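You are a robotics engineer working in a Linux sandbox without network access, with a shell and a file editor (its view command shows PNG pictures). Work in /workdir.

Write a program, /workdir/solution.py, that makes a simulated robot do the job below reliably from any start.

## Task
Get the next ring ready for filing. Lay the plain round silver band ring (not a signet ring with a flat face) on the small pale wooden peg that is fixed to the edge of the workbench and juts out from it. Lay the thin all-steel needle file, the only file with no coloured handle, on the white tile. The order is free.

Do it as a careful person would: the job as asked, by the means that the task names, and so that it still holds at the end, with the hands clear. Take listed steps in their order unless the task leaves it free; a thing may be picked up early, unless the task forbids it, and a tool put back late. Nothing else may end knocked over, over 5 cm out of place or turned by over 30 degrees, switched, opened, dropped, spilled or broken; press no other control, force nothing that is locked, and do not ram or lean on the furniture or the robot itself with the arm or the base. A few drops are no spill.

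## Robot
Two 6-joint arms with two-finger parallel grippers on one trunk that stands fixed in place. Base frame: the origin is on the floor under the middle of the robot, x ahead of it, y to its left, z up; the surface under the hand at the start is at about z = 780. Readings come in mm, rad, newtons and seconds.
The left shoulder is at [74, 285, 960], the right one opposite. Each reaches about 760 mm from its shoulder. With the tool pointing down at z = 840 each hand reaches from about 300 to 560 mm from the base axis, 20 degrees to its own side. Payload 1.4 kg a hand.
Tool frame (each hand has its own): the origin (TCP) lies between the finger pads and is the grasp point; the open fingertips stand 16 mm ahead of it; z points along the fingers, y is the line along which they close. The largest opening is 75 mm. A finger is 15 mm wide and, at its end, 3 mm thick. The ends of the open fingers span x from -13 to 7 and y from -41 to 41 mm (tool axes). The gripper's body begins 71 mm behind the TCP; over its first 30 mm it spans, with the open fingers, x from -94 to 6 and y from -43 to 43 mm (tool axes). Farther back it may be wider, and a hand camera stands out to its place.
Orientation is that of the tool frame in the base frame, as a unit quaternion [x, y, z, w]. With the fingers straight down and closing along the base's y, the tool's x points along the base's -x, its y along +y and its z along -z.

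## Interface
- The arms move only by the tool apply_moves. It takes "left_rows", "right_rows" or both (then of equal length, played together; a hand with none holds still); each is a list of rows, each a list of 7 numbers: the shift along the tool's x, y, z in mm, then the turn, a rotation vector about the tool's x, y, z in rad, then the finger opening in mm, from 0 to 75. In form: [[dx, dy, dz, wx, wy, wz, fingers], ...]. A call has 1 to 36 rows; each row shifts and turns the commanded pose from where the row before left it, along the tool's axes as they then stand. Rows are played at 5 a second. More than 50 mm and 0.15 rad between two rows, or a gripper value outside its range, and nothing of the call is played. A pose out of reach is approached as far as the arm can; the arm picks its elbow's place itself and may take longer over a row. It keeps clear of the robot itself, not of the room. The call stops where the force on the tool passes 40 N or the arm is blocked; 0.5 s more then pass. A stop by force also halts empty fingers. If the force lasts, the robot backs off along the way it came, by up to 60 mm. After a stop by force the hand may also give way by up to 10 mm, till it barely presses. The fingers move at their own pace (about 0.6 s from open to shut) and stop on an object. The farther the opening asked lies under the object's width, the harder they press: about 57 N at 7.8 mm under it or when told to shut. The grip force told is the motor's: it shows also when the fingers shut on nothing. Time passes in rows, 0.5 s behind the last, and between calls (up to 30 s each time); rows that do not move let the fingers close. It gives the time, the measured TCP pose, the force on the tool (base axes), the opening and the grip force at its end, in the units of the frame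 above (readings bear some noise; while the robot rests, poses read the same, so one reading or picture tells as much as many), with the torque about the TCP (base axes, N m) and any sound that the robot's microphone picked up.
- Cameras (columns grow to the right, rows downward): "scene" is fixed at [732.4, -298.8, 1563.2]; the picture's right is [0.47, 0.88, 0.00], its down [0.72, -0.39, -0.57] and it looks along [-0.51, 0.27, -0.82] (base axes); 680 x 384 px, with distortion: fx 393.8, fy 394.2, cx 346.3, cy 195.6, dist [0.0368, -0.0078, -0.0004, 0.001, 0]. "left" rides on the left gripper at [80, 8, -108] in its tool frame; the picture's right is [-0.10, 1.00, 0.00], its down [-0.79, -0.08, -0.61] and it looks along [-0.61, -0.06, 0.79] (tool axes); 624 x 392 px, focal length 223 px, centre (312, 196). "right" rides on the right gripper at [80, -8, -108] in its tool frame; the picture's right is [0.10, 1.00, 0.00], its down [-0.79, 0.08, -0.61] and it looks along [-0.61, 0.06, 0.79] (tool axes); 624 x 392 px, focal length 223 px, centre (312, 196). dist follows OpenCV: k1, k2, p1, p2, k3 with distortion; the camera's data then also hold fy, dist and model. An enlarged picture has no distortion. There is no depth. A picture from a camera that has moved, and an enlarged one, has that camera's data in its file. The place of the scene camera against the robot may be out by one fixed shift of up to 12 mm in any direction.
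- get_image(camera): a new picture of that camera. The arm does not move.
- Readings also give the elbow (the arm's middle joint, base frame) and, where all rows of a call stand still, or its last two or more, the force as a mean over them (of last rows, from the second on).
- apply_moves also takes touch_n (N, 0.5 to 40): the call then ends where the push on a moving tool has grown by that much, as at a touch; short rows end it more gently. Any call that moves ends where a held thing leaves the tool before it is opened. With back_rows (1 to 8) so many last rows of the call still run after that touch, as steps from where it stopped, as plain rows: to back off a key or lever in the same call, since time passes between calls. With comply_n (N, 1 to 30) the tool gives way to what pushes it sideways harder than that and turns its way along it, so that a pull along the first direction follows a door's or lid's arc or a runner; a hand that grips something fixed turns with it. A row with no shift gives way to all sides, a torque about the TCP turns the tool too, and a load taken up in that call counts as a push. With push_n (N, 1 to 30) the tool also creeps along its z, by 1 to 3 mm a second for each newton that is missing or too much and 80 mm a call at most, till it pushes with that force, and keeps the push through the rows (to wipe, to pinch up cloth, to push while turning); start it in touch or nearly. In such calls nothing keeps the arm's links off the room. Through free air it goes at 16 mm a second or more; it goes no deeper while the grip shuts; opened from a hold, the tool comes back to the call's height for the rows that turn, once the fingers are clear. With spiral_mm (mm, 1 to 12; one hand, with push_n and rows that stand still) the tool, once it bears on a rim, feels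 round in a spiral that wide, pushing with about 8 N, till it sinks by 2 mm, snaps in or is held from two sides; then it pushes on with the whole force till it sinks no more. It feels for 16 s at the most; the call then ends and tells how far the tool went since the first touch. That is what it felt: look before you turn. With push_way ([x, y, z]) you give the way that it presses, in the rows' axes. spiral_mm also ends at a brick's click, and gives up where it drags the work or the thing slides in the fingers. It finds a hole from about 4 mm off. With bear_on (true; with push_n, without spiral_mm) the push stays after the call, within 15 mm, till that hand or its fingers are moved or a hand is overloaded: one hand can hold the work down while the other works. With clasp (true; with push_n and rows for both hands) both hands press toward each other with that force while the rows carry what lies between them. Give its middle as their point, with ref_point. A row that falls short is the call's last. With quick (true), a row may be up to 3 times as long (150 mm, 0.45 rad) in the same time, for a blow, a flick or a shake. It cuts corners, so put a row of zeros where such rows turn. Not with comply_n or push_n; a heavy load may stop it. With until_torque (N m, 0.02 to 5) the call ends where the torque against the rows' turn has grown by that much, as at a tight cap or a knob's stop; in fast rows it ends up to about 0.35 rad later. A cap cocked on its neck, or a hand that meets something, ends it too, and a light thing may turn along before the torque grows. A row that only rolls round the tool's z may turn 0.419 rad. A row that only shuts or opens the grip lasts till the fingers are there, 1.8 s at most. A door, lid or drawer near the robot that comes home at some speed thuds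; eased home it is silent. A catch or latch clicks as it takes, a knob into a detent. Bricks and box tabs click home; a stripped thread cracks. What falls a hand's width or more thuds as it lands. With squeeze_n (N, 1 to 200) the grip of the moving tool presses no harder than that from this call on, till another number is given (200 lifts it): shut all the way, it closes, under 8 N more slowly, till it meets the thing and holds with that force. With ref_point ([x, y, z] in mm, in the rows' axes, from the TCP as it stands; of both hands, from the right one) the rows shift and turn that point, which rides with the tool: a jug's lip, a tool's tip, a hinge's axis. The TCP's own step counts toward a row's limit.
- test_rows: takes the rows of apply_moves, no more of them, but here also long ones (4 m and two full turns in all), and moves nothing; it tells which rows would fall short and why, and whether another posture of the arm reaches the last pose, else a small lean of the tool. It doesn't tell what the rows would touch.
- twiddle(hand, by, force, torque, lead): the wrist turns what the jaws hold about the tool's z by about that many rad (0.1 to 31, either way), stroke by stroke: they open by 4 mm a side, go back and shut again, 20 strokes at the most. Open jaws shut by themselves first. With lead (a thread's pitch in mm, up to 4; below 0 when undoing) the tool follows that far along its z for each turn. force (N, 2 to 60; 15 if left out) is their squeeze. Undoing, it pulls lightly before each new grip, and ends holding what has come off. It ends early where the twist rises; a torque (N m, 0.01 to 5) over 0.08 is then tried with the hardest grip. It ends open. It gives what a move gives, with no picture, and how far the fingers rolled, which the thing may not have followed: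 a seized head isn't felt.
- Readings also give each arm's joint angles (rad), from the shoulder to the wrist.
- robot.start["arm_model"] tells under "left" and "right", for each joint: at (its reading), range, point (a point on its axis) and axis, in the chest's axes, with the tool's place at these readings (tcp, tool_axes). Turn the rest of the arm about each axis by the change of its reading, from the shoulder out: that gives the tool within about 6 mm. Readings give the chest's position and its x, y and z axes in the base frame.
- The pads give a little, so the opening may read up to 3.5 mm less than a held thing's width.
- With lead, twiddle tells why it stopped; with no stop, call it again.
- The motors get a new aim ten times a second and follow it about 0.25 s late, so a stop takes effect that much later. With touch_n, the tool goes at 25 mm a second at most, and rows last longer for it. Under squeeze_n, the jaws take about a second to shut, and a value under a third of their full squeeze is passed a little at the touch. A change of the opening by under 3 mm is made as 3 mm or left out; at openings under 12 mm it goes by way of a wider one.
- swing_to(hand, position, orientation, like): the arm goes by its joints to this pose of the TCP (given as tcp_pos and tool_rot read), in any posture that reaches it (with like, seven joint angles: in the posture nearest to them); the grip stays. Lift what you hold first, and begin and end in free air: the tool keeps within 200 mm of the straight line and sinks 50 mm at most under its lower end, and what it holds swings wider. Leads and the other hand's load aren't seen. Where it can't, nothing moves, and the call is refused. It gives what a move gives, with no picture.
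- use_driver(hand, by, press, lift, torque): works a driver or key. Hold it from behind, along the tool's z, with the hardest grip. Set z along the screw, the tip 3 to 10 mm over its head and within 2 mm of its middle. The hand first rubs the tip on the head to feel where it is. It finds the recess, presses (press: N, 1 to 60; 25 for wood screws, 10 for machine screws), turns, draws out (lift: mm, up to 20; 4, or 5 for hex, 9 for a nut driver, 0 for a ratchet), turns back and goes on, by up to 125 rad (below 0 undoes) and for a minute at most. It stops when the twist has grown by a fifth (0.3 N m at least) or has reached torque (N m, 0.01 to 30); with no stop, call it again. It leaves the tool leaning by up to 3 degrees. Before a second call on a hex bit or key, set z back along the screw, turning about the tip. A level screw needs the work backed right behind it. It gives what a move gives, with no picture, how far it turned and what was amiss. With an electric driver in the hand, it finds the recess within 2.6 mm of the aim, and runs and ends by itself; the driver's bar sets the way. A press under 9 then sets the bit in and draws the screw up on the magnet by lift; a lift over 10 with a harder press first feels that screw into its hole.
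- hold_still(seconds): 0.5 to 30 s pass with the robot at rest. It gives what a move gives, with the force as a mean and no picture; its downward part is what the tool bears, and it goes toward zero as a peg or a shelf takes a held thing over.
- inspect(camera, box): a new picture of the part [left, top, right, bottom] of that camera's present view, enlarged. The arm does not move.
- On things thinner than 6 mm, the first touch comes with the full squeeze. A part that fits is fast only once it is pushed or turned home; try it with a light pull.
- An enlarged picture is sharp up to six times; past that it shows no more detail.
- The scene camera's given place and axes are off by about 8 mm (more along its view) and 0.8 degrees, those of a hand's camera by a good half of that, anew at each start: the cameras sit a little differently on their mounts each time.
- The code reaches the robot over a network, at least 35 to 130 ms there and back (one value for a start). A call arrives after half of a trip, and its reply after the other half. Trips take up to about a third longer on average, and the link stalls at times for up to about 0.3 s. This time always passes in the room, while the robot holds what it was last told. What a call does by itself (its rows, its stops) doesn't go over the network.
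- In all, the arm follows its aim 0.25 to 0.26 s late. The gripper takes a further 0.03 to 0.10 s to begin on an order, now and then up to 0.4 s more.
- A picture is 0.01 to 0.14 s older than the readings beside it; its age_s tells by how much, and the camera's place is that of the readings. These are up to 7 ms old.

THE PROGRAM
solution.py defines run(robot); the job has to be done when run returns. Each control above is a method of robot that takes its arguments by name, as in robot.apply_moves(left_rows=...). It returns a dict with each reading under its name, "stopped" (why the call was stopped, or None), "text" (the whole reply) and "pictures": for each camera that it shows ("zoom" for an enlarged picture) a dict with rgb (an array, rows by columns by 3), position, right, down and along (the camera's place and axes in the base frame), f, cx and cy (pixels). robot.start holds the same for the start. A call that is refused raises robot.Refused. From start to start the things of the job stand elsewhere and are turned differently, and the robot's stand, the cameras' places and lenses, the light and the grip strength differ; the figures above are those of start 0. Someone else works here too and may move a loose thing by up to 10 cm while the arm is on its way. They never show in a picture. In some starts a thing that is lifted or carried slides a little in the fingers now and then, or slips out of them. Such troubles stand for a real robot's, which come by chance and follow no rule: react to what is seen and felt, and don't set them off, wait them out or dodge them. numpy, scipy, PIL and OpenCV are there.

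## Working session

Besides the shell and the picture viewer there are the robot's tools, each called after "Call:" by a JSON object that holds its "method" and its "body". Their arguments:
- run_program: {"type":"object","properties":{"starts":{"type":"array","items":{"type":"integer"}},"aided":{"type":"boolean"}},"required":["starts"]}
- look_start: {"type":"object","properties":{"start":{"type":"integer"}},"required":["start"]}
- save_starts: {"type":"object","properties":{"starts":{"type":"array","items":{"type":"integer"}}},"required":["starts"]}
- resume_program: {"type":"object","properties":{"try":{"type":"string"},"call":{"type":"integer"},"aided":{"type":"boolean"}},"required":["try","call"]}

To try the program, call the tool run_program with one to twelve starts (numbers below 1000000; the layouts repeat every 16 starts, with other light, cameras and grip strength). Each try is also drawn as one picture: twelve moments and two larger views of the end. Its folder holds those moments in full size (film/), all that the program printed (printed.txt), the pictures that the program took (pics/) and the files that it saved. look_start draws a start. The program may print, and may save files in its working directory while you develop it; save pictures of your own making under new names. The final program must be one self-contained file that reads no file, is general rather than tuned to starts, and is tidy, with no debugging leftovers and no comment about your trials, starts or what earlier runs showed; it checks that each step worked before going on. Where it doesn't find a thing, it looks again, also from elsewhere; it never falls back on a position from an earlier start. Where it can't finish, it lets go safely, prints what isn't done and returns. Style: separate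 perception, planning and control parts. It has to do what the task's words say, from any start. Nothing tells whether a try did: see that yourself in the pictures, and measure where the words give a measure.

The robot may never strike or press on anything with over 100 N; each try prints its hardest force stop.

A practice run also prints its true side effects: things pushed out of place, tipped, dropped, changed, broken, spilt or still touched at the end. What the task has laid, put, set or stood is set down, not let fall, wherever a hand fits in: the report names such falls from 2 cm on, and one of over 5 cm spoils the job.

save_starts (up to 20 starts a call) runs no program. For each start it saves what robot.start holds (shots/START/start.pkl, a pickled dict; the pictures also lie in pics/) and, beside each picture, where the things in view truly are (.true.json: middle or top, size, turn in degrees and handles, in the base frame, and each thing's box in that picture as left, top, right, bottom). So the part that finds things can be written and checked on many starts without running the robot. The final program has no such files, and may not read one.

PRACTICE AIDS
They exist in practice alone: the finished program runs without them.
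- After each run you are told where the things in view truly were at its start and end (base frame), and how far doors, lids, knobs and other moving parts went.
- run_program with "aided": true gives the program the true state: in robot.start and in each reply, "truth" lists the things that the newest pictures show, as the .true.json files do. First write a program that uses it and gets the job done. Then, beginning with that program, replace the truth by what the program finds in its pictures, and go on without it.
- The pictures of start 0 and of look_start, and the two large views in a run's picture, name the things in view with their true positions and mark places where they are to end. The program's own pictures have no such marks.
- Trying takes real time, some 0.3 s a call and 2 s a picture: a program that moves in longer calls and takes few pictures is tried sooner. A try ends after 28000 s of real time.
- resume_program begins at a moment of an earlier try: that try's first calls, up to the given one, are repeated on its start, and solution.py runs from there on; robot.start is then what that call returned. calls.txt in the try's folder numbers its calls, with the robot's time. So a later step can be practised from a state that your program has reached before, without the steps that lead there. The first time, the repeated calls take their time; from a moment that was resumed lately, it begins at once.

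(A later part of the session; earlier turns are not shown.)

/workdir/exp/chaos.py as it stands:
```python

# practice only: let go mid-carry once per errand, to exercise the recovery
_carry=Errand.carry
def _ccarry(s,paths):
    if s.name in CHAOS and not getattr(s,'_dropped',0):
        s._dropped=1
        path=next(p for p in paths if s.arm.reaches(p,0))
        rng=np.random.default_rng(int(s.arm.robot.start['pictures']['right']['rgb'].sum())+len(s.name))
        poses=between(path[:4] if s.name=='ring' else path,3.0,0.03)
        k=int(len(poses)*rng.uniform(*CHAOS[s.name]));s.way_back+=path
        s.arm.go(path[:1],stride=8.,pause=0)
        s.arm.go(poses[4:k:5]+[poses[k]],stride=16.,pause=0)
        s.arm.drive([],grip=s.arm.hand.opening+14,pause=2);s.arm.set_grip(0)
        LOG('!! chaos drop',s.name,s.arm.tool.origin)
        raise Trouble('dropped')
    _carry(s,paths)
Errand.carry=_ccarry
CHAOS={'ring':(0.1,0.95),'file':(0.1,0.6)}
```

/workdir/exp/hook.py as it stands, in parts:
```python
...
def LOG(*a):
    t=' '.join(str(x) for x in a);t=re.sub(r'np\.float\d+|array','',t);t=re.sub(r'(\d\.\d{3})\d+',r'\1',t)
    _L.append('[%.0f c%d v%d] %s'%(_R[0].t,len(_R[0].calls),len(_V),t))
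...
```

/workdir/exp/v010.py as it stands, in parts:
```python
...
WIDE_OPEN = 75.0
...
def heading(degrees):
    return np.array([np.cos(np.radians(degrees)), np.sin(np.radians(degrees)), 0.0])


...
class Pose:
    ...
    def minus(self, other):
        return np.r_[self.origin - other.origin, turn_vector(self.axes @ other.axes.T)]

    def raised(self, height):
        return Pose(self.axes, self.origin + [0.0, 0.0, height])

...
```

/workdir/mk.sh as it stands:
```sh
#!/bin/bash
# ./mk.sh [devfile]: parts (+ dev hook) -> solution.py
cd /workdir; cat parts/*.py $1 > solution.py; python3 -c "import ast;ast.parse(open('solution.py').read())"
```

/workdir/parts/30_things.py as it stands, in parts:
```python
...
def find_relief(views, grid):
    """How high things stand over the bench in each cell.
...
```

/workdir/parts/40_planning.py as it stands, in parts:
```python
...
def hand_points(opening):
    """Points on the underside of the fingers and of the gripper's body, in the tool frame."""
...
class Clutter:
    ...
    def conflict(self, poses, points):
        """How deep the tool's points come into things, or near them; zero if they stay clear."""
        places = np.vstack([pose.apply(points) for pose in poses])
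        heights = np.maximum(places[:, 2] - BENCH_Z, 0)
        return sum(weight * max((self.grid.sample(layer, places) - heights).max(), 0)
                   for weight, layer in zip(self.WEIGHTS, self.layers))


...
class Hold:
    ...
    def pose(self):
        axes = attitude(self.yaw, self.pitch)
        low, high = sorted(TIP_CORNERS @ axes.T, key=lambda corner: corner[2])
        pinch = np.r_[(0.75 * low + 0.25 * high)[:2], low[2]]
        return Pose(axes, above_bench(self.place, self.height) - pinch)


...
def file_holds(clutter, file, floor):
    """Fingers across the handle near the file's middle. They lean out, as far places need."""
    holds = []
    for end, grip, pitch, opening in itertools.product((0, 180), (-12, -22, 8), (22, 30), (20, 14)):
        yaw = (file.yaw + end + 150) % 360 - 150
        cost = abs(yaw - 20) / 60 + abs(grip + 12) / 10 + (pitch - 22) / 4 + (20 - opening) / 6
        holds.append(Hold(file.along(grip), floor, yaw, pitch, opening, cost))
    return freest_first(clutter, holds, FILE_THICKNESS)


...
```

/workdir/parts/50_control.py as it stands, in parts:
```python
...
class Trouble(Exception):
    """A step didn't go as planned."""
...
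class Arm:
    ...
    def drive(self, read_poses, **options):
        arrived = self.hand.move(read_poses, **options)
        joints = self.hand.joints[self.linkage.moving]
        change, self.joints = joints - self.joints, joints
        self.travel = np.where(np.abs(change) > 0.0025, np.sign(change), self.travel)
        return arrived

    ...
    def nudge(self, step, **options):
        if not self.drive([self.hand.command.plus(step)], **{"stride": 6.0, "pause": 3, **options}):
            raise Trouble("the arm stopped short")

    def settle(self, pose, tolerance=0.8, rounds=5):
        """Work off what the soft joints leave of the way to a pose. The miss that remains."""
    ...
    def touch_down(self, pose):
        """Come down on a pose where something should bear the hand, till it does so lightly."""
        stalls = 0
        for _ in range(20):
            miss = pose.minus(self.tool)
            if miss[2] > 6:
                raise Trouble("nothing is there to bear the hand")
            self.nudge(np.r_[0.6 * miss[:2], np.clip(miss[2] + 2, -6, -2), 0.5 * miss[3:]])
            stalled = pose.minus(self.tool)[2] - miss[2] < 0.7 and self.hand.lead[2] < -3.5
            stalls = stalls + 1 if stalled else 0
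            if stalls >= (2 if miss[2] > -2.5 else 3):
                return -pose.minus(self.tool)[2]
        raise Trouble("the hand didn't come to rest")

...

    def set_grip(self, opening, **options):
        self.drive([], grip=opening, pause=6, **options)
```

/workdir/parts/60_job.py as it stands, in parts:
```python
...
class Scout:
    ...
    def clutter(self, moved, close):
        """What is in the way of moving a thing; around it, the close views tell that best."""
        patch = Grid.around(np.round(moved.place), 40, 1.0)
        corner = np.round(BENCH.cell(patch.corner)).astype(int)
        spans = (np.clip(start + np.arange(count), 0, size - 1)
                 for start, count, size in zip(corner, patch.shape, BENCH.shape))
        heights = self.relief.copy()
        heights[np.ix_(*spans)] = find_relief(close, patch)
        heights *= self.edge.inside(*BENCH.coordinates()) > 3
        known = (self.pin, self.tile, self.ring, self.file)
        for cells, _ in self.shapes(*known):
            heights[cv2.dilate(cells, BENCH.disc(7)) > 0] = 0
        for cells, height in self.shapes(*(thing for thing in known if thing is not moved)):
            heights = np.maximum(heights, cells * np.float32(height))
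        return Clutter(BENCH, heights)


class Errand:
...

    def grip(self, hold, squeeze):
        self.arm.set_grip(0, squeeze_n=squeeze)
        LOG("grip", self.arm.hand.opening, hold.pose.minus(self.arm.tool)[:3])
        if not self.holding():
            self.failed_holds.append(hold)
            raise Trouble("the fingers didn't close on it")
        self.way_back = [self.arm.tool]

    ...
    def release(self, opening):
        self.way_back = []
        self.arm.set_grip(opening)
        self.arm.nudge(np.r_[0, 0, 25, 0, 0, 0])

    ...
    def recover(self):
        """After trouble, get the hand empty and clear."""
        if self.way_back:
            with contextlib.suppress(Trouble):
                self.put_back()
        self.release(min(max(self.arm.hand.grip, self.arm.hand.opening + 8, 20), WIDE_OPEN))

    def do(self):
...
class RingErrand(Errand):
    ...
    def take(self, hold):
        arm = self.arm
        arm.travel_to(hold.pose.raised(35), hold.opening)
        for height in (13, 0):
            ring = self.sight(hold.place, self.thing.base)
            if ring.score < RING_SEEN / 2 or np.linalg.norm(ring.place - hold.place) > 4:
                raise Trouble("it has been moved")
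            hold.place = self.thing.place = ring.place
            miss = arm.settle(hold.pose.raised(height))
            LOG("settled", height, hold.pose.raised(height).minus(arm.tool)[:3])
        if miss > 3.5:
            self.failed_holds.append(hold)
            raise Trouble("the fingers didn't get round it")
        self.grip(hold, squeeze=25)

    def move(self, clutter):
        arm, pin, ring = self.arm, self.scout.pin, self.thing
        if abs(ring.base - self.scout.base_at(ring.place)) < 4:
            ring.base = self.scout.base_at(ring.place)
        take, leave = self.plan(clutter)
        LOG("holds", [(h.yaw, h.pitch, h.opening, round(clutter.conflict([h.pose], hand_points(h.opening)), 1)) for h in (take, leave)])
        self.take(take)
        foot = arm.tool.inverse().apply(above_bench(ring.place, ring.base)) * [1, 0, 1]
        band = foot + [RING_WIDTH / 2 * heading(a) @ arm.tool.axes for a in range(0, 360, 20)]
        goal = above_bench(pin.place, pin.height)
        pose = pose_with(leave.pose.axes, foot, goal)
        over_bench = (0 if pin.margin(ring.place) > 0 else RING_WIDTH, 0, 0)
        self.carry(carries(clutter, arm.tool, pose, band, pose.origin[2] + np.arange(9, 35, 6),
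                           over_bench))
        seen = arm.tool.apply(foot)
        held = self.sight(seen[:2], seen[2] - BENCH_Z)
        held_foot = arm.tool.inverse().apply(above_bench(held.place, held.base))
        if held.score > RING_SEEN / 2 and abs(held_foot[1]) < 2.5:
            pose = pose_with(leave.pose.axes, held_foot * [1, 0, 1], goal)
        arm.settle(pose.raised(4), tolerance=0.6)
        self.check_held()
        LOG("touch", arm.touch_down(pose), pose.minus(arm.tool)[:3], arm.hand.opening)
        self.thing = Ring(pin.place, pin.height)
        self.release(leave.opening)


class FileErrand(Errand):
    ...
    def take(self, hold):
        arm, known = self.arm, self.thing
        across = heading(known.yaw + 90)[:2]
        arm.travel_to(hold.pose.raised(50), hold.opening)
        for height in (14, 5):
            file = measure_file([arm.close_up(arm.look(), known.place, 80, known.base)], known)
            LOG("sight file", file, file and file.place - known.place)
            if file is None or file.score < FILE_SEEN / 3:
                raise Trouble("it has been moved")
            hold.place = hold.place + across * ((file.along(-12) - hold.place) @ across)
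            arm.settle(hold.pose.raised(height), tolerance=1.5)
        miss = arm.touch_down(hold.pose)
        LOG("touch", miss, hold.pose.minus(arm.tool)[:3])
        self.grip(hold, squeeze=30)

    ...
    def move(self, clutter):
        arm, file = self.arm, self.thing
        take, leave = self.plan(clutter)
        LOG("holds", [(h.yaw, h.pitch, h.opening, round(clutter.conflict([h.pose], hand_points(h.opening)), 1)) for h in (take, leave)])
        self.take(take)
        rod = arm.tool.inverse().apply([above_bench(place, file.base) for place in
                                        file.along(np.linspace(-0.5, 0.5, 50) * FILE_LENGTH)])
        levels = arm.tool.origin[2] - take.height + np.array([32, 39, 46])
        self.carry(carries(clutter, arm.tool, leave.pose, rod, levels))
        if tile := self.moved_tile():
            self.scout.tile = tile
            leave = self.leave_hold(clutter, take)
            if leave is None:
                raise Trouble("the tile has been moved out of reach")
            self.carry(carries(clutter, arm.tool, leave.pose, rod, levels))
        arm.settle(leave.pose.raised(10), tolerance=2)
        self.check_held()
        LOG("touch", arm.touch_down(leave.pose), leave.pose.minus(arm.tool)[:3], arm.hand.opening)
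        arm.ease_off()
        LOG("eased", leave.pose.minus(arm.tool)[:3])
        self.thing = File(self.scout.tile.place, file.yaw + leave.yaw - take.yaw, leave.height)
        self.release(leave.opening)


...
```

View /workdir/v/a.png

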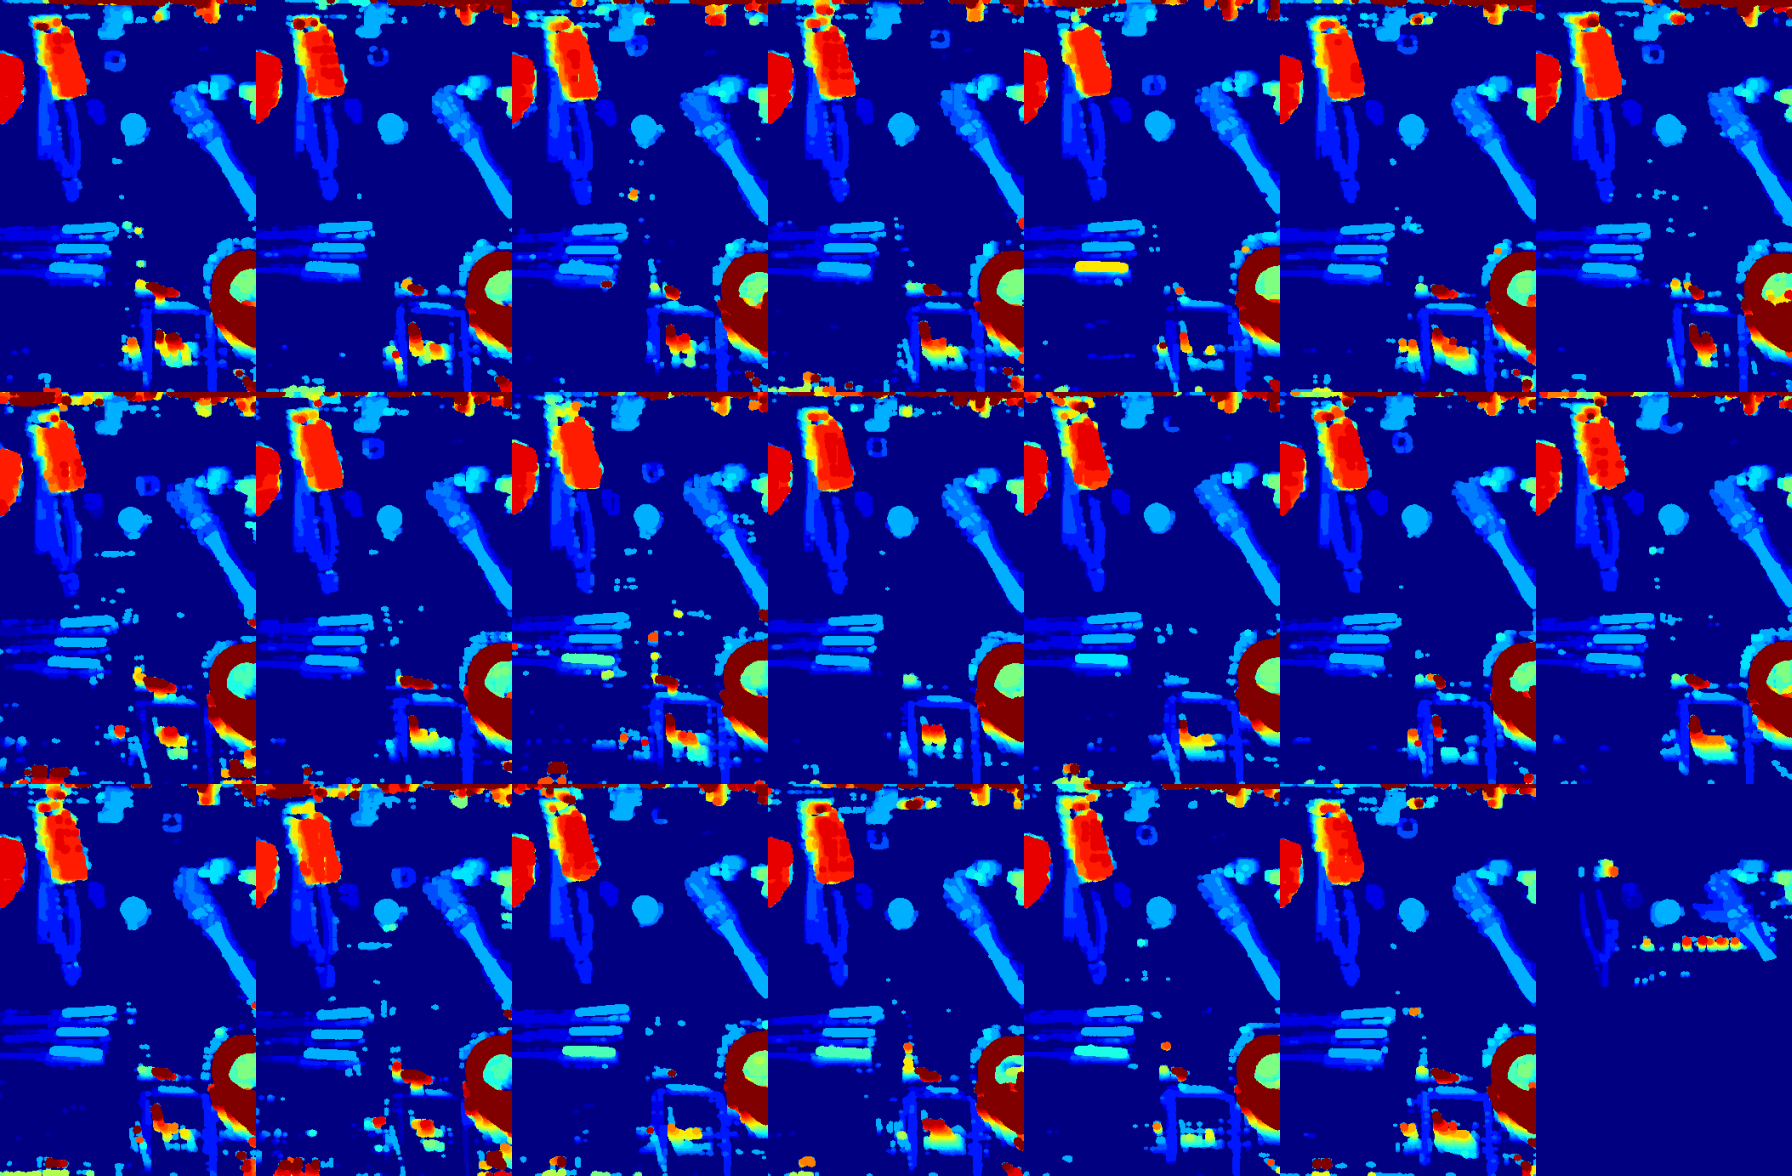

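```bash
cd /workdir; python3 - <<'E'
def sub(p,old,new):
    s=open(p).read();assert s.count(old)==1,(p,old,s.count(old));open(p,'w').write(s.replace(old,new))
sub('parts/40_planning.py','''    for end, grip, pitch, opening in itertools.product((0, 180), (-12, -22, 8), (22, 30), (20, 14)):
''','''    grips = (-12, -22, -32, 0, 10, 20)
    for end, grip, pitch, opening in itertools.product((0, 180), grips, (22, 30), (20, 14)):
''')
sub('parts/50_control.py','''            self.nudge(np.r_[0.6 * miss[:2], np.clip(miss[2] + 2, -6, -2), 0.5 * miss[3:]])
''','''            step = np.zeros(6) if stalls else 0.6 * miss
            step[2] = np.clip(miss[2] + 2, -6, -2)
            self.nudge(step)
''')
sub('parts/50_control.py','''    def set_grip(self''','''    def relax(self):
        """Aim at where the hand is, so that it pushes against nothing."""
        self.drive([self.hand.pose])

    def set_grip(self''')
J='parts/60_job.py'
sub(J,'''        heights[np.ix_(*spans)] = find_relief(close, patch)
''','''        near = np.ix_(*spans)
        heights[near] = (heights[near] + find_relief(close, patch)) / 2
''')
sub(J,'"""What is in the way of moving a thing; around it, the close views tell that best."""','"""What is in the way of moving a thing; around it, the close views count as well."""')
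sub(J,'''    def grip(self, hold, squeeze):
''','''    def come_down(self, hold, height, tolerance):
        miss = self.arm.settle(hold.pose.raised(height), tolerance)
        LOG("settled", height, hold.pose.raised(height).minus(self.arm.tool)[:3], self.arm.hand.lead)
        if miss > 3.5:
            self.failed_holds.append(hold)
            raise Trouble("something is in the fingers' way")

    def grip(self, hold, squeeze):
''')
sub(J,'''        self.release(min(max(self.arm.hand.grip, self.arm.hand.opening + 8, 20), WIDE_OPEN))
''','''        self.arm.relax()
        self.release(self.arm.hand.grip or min(self.arm.hand.opening + 14, WIDE_OPEN))
''')
sub(J,'''            miss = arm.settle(hold.pose.raised(height))
            LOG("settled", height, hold.pose.raised(height).minus(arm.tool)[:3])
        if miss > 3.5:
            self.failed_holds.append(hold)
            raise Trouble("the fingers didn't get round it")
''','''            self.come_down(hold, height, tolerance=0.8)
''')
sub(J,'''            arm.settle(hold.pose.raised(height), tolerance=1.5)
        miss = arm.touch_down(hold.pose)
        LOG("touch", miss, hold.pose.minus(arm.tool)[:3])
''','''            self.come_down(hold, height, tolerance=1.5)
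        arm.touch_down(hold.pose)
        LOG("touch", hold.pose.minus(arm.tool)[:3], arm.hand.lead)
''')
sub(J,'''        LOG("touch", arm.touch_down(pose), pose.minus(arm.tool)[:3], arm.hand.opening)
''','''        arm.touch_down(pose)
        LOG("touch", pose.minus(arm.tool)[:3], arm.hand.opening, arm.hand.lead)
''')
sub(J,'''        LOG("touch", arm.touch_down(leave.pose), leave.pose.minus(arm.tool)[:3], arm.hand.opening)
''','''        arm.touch_down(leave.pose)
        LOG("touch", leave.pose.minus(arm.tool)[:3], arm.hand.opening, arm.hand.lead)
''')
sub(J,'''[(h.yaw, h.pitch, h.opening, round(clutter.conflict([h.pose], hand_points(h.opening)), 1)) for h in (take, leave)])
        self.take(take)
        rod''','''[(h.yaw, h.pitch, h.opening, round(clutter.conflict([h.pose], hand_points(h.opening)), 1)) for h in (take, leave)], (take.place - file.place) @ heading(file.yaw)[:2])
        self.take(take)
        rod''')
sub('parts/50_control.py','''                return -pose.minus(self.tool)[2]
''','''                return
''')
E
grep -h "settled" runs/01[012]*/log.txt | sed 's/.*settled//' | python3 -c "
import sys,re,numpy as np
for l in sys.stdin:
    v=[float(x) for x in re.findall(r'-?\d+\.?\d*',l)]
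    n=np.linalg.norm(v[1:4])
    if n>1.8: print(l.strip(),round(n,1))
"; cat parts/20_views.py
```

```text
13 [0.2 1.6 1. ] 1.9
13 [-0.2  0.7  2.5] 2.6
0 [1.1 2.2 0.4] 2.5
13 [1.1 0.7 1.6] 2.1
13 [2.  1.9 2.4] 3.7
0 [0.5 0.6 1.7] 1.9
# ======================================================================================
# Perception: pictures, and where they were taken from
# ======================================================================================

# One finger's outline as the hand camera sees it: x, distance outside the pad, z (tool frame).
FINGER_OUTLINE = [((6.1, 24.0, -52.0), (6.4, 8.2, -15.0), 10),
                  ((6.1, 7.0, -9.0), (6.1, 3.0, 13.4), 5),
                  ((6.05, 2.4, 14.95), (5.9, 0.4, 13.6), 2),
                  ((5.9, 0.1, 13.4), (-4.3, 0.0, 14.0), 2),
                  ((-4.3, 0.0, 14.0), (-17.8, 0.1, -0.5), 4),
                  ((-17.8, 0.1, -0.5), (-39.8, 1.6, -25.5), 8)]
FINGER_HULL = np.array([(6.5, 0, 15.5), (6.5, 3, 15.5), (-5, 0, 15.5), (-5, 3, 15.5),
                        (6.5, 25, -54), (6.5, 25, -75), (6.5, 0, -75), (-75, 0, -64),
                        (-75, 25, -64)])
PALM_HULL = np.array(list(itertools.product((6.5, -90), (-45, 45), (-63, -150))))
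WORK_AREA = Grid(np.array([150.0, -560.0]), (560, 760), 1.0)


def camera_pose(picture):
    axes = np.transpose([picture["right"], picture["down"], picture["along"]])
    return Pose(Rotation.from_matrix(axes).as_matrix(), picture["position"])


def lens_matrix(picture):
    return np.array([[picture["f"], 0, picture["cx"] - 0.5],
                     [0, picture["f"], picture["cy"] - 0.5], [0, 0, 1.0]])


def project(camera, lens, points):
    pixels = camera.inverse().apply(points) @ lens.T
    return pixels[..., :2] / np.maximum(pixels[..., 2:], 1e-3)


def finger_points(points, side, opening):
    return np.asarray(points) * [1, side, 1] + [0, side * opening / 2, 0]


class Station:
    """A resting place of the hand: what the motors told, and the tool's estimated pose."""

    def __init__(self, reading, tool, eye):
        self.reading, self.tool, self.eye = reading, tool, eye
        self.overview = None

    @property
    def camera(self):
        return self.tool @ self.eye.mount


class View:
    """A picture, whole or enlarged, taken at a station."""

    def __init__(self, station, picture):
        self.station = station
        self.rgb = picture["rgb"]
        self.lens = lens_matrix(picture)
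        self.shade = np.log(self.rgb.astype(np.float32).mean(2) + 12)
        self.mask_hand()

    @property
    def colour(self):
        return cv2.LUT(self.rgb, np.log(np.arange(256, dtype=np.float32) + 12))

    def mask_hand(self):
        """Mark the pixels that are clear of the gripper."""
        eye, opening = self.station.eye, self.station.reading.opening
        mask = np.ones(self.shade.shape, np.uint8)
        for hull in [finger_points(FINGER_HULL, side, opening) for side in (-1, 1)] + [PALM_HULL]:
            pixels = np.clip(project(eye.mount, self.lens, hull), -20000, 20000)
            cv2.fillConvexPoly(mask, cv2.convexHull(pixels.astype(np.int32)), 0)
        margin = (0.004 if eye.calibrated else 0.06) * self.lens[0, 0]
        self.clear = (cv2.distanceTransform(mask, cv2.DIST_L2, 3) > margin).astype(np.uint8)

    def project(self, points):
        return project(self.station.camera, self.lens, points)

    def on_level(self, pixels, height=0.0):
        """Where the pixels' rays meet the level this high above the bench."""
        camera = self.station.camera
        rays = np.c_[pixels, np.ones(len(pixels))] @ np.linalg.inv(self.lens).T @ camera.axes.T
        return camera.origin + rays * (BENCH_Z + height - camera.origin[2]) / rays[:, 2:]

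    def plan(self, raster, grid, height=0.0, interpolation=cv2.INTER_LINEAR):
        """A raster of this picture as seen straight from above, true to scale at a height."""
        camera = self.station.camera
        to_place = np.c_[[0, grid.step, 0], [grid.step, 0, 0],
                         above_bench(grid.corner, height) - camera.origin]
        return cv2.warpPerspective(raster, self.lens @ camera.axes.T @ to_place, grid.shape[::-1],
                                   flags=interpolation | cv2.WARP_INVERSE_MAP)

    def detail(self, grid, height=0.0):
        """Pixels per square millimetre in each cell; zero where the picture doesn't show it."""
        camera = self.station.camera
        x, y = grid.coordinates()
        shift = (above_bench((0, 0), height) - camera.origin).astype(np.float32)
        along = camera.axes[:, 2].astype(np.float32)
        depth = x * along[0] + y * along[1] + shift @ along
        shown = self.plan(self.clear, grid, height, cv2.INTER_NEAREST) * (depth > 20)
        return shown * np.float32(-shift[2] * self.lens[0, 0] ** 2) / np.maximum(depth, 20) ** 3

    def covers(self, grid, height=0.0, coarsest=2.2):
        """The cells that this picture shows with pixels no larger than coarsest."""
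        return self.detail(grid, height) > coarsest ** -2

    def grain(self, grid, height=0.0):
        """The plan view's fine pattern, freed of light and shadow, and where it is valid."""
        valid = self.covers(grid, height).astype(np.float32)
        shade = self.plan(self.shade, grid, height) * valid
        fine, broad = (grid.blur(shade, s) / (grid.blur(valid, s) + 1e-6) for s in (0.8, 3.5))
        pattern = (fine - broad) * valid
        return pattern / np.sqrt(grid.blur(pattern * pattern, 3.0) + 0.015 ** 2), valid


class Eye:
    """The hand camera's mount: as it is told, and as the fingers in its pictures show it."""

    def __init__(self, tools, pictures):
        mounts = [tool.inverse() @ camera_pose(picture) for tool, picture in zip(tools, pictures)]
        self.told = mounts[0].plus(np.mean([mount.minus(mounts[0]) for mount in mounts], axis=0))
        self.mount = self.told
        self.calibrated = False

    def calibrate(self, views):
        """Fit the fingers' outline to the mean of pictures with different backgrounds."""
        mean = np.mean([view.shade for view in views], axis=0)
        lens, opening = views[0].lens, views[0].station.reading.opening
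        points, tangents, sides = [], [], []
        for side, (first, last, count) in itertools.product((-1, 1), FINGER_OUTLINE):
            first, last = finger_points([first, last], side, opening)
            points.append(np.linspace(first, last, count + 2)[1:-1])
            tangents.append(np.tile((last - first) * 0.01, (count, 1)))
            sides += [side] * count
        points, tangents, sides = np.vstack(points), np.vstack(tangents), np.array(sides)

        def outline(mount):
            pixels = project(mount, lens, points)
            along = project(mount, lens, points + tangents) - pixels
            along /= np.linalg.norm(along, axis=1, keepdims=True)
            return pixels, along[:, ::-1] * [-1, 1] * sides[:, None]

        def contrast(pixels, normals, order):
            outer, inner = (ndimage.map_coordinates(mean, np.moveaxis(p[..., ::-1], -1, 0),
                                                    order=order, mode="nearest")
                            for p in (pixels + normals, pixels - normals))
            return outer - inner

        shifts = np.array(list(itertools.product(np.arange(-15, 15.1, 1.25), repeat=3)))
        normals = outline(self.told)[1]
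        trials = project(self.told, lens, points[None] - shifts[:, None])
        fit = np.clip(contrast(trials, normals * 1.8, 1), -0.3, 0.4).mean(1)
        mount = self.told.plus(np.r_[shifts[fit.argmax()], 0, 0, 0])
        spread = np.r_[8, 8, 8, 0.008, 0.008, 0.008]
        for reach in (4.0, 3.0, 2.0, 1.5, 1.5):
            pixels, normals = outline(mount)
            offsets = np.linspace(-reach, reach, 81)
            probes = pixels[:, None] + normals[:, None] * offsets[:, None]
            miss = offsets[contrast(probes, normals[:, None] * 0.7, 3).argmax(1)]
            slopes = np.transpose([((outline(mount.plus(step))[0] - pixels) * normals).sum(1) / size
                                   for size, step in zip(spread / 100, np.diag(spread / 100))])
            weights = 1 / (0.3 ** 2 + (miss / reach) ** 2)
            normal = slopes.T * weights @ slopes + np.diag(spread ** -2)
            pull = slopes.T * weights @ miss - mount.minus(self.told) / spread ** 2
            mount = mount.plus(np.linalg.solve(normal, pull))
        self.mount, self.calibrated = mount, bool(np.median(np.abs(miss)) < 0.6)
        return self.calibrated


@dataclass
class Ties:
    """Pixels of two views that show the same spots of the bench."""
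    first: View
    second: View
    first_pixels: np.ndarray
    second_pixels: np.ndarray
    weights: np.ndarray

    def linearise(self):
        """Weighted misses in the second view, and their slopes by both tool poses."""
        camera = self.second.station.camera
        spots = self.first.on_level(self.first_pixels)
        misses = self.weights @ (self.second.project(spots) - self.second_pixels)[:, :, None]
        local = camera.inverse().apply(spots)
        by_local = np.zeros((len(spots), 2, 3))
        by_local[:, 0, 0] = by_local[:, 1, 1] = 1
        by_local[:, :, 2] = -local[:, :2] / local[:, 2:]
        by_spot = self.weights @ by_local @ camera.axes.T
        by_spot *= self.second.lens[0, 0] / local[:, 2, None, None]
        rays = spots - self.first.station.camera.origin
        by_first = by_spot @ (np.eye(3) - rays[:, :, None] * [0, 0, 1] / rays[:, 2, None, None])
        slopes = [by_first, -by_first @ cross_matrix(spots - self.first.station.tool.origin),
                  -by_spot, by_spot @ cross_matrix(spots - self.second.station.tool.origin)]
        return misses[:, :, 0], np.concatenate(slopes, axis=2)


def correlation_peak(scores):
    """The peak's place to a part of a cell and its sharpness, or None where it is unclear."""
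    row, column = np.unravel_index(scores.argmax(), scores.shape)
    inside = 0 < row < scores.shape[0] - 1 and 0 < column < scores.shape[1] - 1
    if not inside or scores[row, column] < 0.55:
        return None
    near = scores[row - 1:row + 2, column - 1:column + 2].astype(float)
    slope = np.array([near[2, 1] - near[0, 1], near[1, 2] - near[1, 0]]) / 2
    twist = (near[2, 2] + near[0, 0] - near[0, 2] - near[2, 0]) / 4
    bend = -np.array([[near[2, 1] + near[0, 1] - 2 * near[1, 1], twist],
                      [twist, near[1, 2] + near[1, 0] - 2 * near[1, 1]]])
    if np.linalg.eigvalsh(bend)[0] < 0.012:
        return None
    offset = np.linalg.solve(bend, slope)
    if np.abs(offset).max() > 1:
        return None
    return offset + [row, column], np.linalg.cholesky(30 * bend / (1.08 - near[1, 1])).T


def tie_views(first, second, reach, half=11):
    """Match patches of the bench's grain that lie within reach of each other in two views."""
    grid = WORK_AREA
    (first_grain, first_valid), (second_grain, second_valid) = first.grain(grid), second.grain(grid)
    square = np.ones((2 * half + 1, 2 * half + 1), np.uint8)
    shared = cv2.erode((first_valid * second_valid).astype(np.uint8), square, borderValue=0)
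    padded = np.pad(second_grain, reach)
    found = []
    for row, column in np.argwhere(shared[::half, ::half]) * half:
        patch = first_grain[row - half:row + half + 1, column - half:column + half + 1]
        window = padded[row - half:row + half + 1 + 2 * reach,
                        column - half:column + half + 1 + 2 * reach]
        peak = correlation_peak(cv2.matchTemplate(window, patch, cv2.TM_CCOEFF_NORMED))
        if peak:
            found.append(((row, column), peak[0] - reach + [row, column], peak[1]))
    if len(found) < 20:
        return None
    here, there, weights = (np.array(part, float) for part in zip(*found))
    plane, on_plane = cv2.findHomography(here, there, cv2.RANSAC, 0.8)
    if plane is None or on_plane.sum() < max(20, 0.3 * len(found)):
        return None
    keep = on_plane[:, 0] > 0
    here, there = (np.c_[grid.place(cells[keep]), np.full(keep.sum(), BENCH_Z)]
                   for cells in (here, there))
    pixels = second.project(there)
    per_cell = np.stack([second.project(there + step) - pixels
                         for step in np.eye(3)[:2] * grid.step], axis=2)
    return Ties(first, second, first.project(here), pixels, weights[keep] @ np.linalg.inv(per_cell))


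class Tracker:
    """Keeps the stations' poses and the arm's error model in accord with the pictures."""

    MODEL_NOISE = np.r_[0.35, 0.35, 0.35, 0.001, 0.001, 0.001]
    FRAME_NOISE = 3.0

    def __init__(self, errors):
        self.errors = errors
        self.stations = []
        self.ties = []

    def begin(self, stations):
        """Register the first stations, whose poses are known only roughly. True if it worked."""
        self.stations = list(stations)
        views = [station.overview for station in stations]
        for station in stations:
            station.tool = self.errors.true_pose(station.reading)
        rounds = [(14, list(zip(views, views[1:])))]
        rounds += [(reach, list(itertools.combinations(views, 2))) for reach in (6, 3)]
        for reach, pairs in rounds:
            self.ties = [ties for ties in (tie_views(*pair, reach) for pair in pairs) if ties]
            self._adjust(10)
        return len(self.ties) >= len(stations) - 1

    def add(self, station):
        coarse = Grid(WORK_AREA.corner, tuple(n // 10 for n in WORK_AREA.shape), 10.0)
        seen = station.overview.covers(coarse, coarsest=1.5)
        partners = sorted((old.overview for old in self.stations),
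                          key=lambda view: -(view.covers(coarse, coarsest=1.5) & seen).sum())
        found = (tie_views(view, station.overview, 5) for view in partners[:4])
        self.ties += [ties for ties in found if ties]
        self.stations.append(station)
        self._adjust(5)

    def _adjust(self, rounds):
        """Gauss-Newton over the error model and all tool poses, robust against false ties."""
        count = len(self.errors.values)
        model = np.arange(count)
        slots = {id(station): count + 6 * k + np.arange(6)
                 for k, station in enumerate(self.stations)}
        size = count + 6 * len(self.stations)
        for left in range(rounds, 0, -1):
            normal, pull = np.zeros((size, size)), np.zeros(size)

            def account(where, slopes, misses):
                normal[np.ix_(where, where)] += slopes.T @ slopes
                pull[where] -= slopes.T @ misses

            account(model, np.diag(1 / self.errors.SPREAD),
                    (self.errors.values - self.errors.MEAN) / self.errors.SPREAD)
            anchor = self.stations[0]
            account(slots[id(anchor)], np.eye(6)[:2] / self.FRAME_NOISE,
                    anchor.tool.minus(anchor.reading.pose)[:2] / self.FRAME_NOISE)
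            for station in self.stations:
                misses = station.tool.minus(self.errors.true_pose(station.reading))
                scale = self.MODEL_NOISE
                if left <= 3:
                    scale = scale * max(1.0, np.linalg.norm(misses / scale) / 4)
                slopes = np.hstack([-self.errors.jacobian(station.reading), np.eye(6)])
                account(np.r_[model, slots[id(station)]], slopes / scale[:, None], misses / scale)
            tolerance = 1.5 * max(1, 2 ** (left - 3))
            for ties in self.ties:
                misses, slopes = ties.linearise()
                trust = 0.5 / np.sqrt(1 + (misses ** 2).sum(1) / tolerance ** 2)
                account(np.r_[slots[id(ties.first.station)], slots[id(ties.second.station)]],
                        (slopes * trust[:, None, None]).reshape(-1, 12),
                        (misses * trust[:, None]).ravel())
            step = np.linalg.solve(normal, pull)
            self.errors.values += step[model]
            for station in self.stations:
                station.tool = station.tool.plus(step[slots[id(station)]])
```

```bash
cd /workdir; sed -i 's/        if miss > 3.5:$/        if miss > 3.5 + height \/ 5:/' parts/60_job.py; grep -n "miss > 3.5" parts/60_job.py; sed -i "s/^CHAOS=.*/CHAOS={'file':(0.1,0.6)}/" exp/chaos.py; ./mk.sh "exp/hook.py exp/chaos.py"; cat brief.sh
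```

```text
191:        if miss > 3.5 + height / 5:
#!/bin/bash
for d in runs/$1_start*; do echo "== $d $(tail -1 $d/log.txt | cut -c1-40) $(cat $d/printed.txt | head -3)"; grep -E "!!|trouble|Trace|Error|None" $d/log.txt | cut -c1-260; grep -E "touch|eased|holds" $d/log.txt | sed -E 's/\[[0-9]+ c[0-9]+ v[0-9]+\] //; s/touch ([-0-9.]+).*/T\1/; s/eased.* ([-0-9.]+) *\]/E\1/' | tr '\n' ' ' | cut -c1-330; echo; done
```

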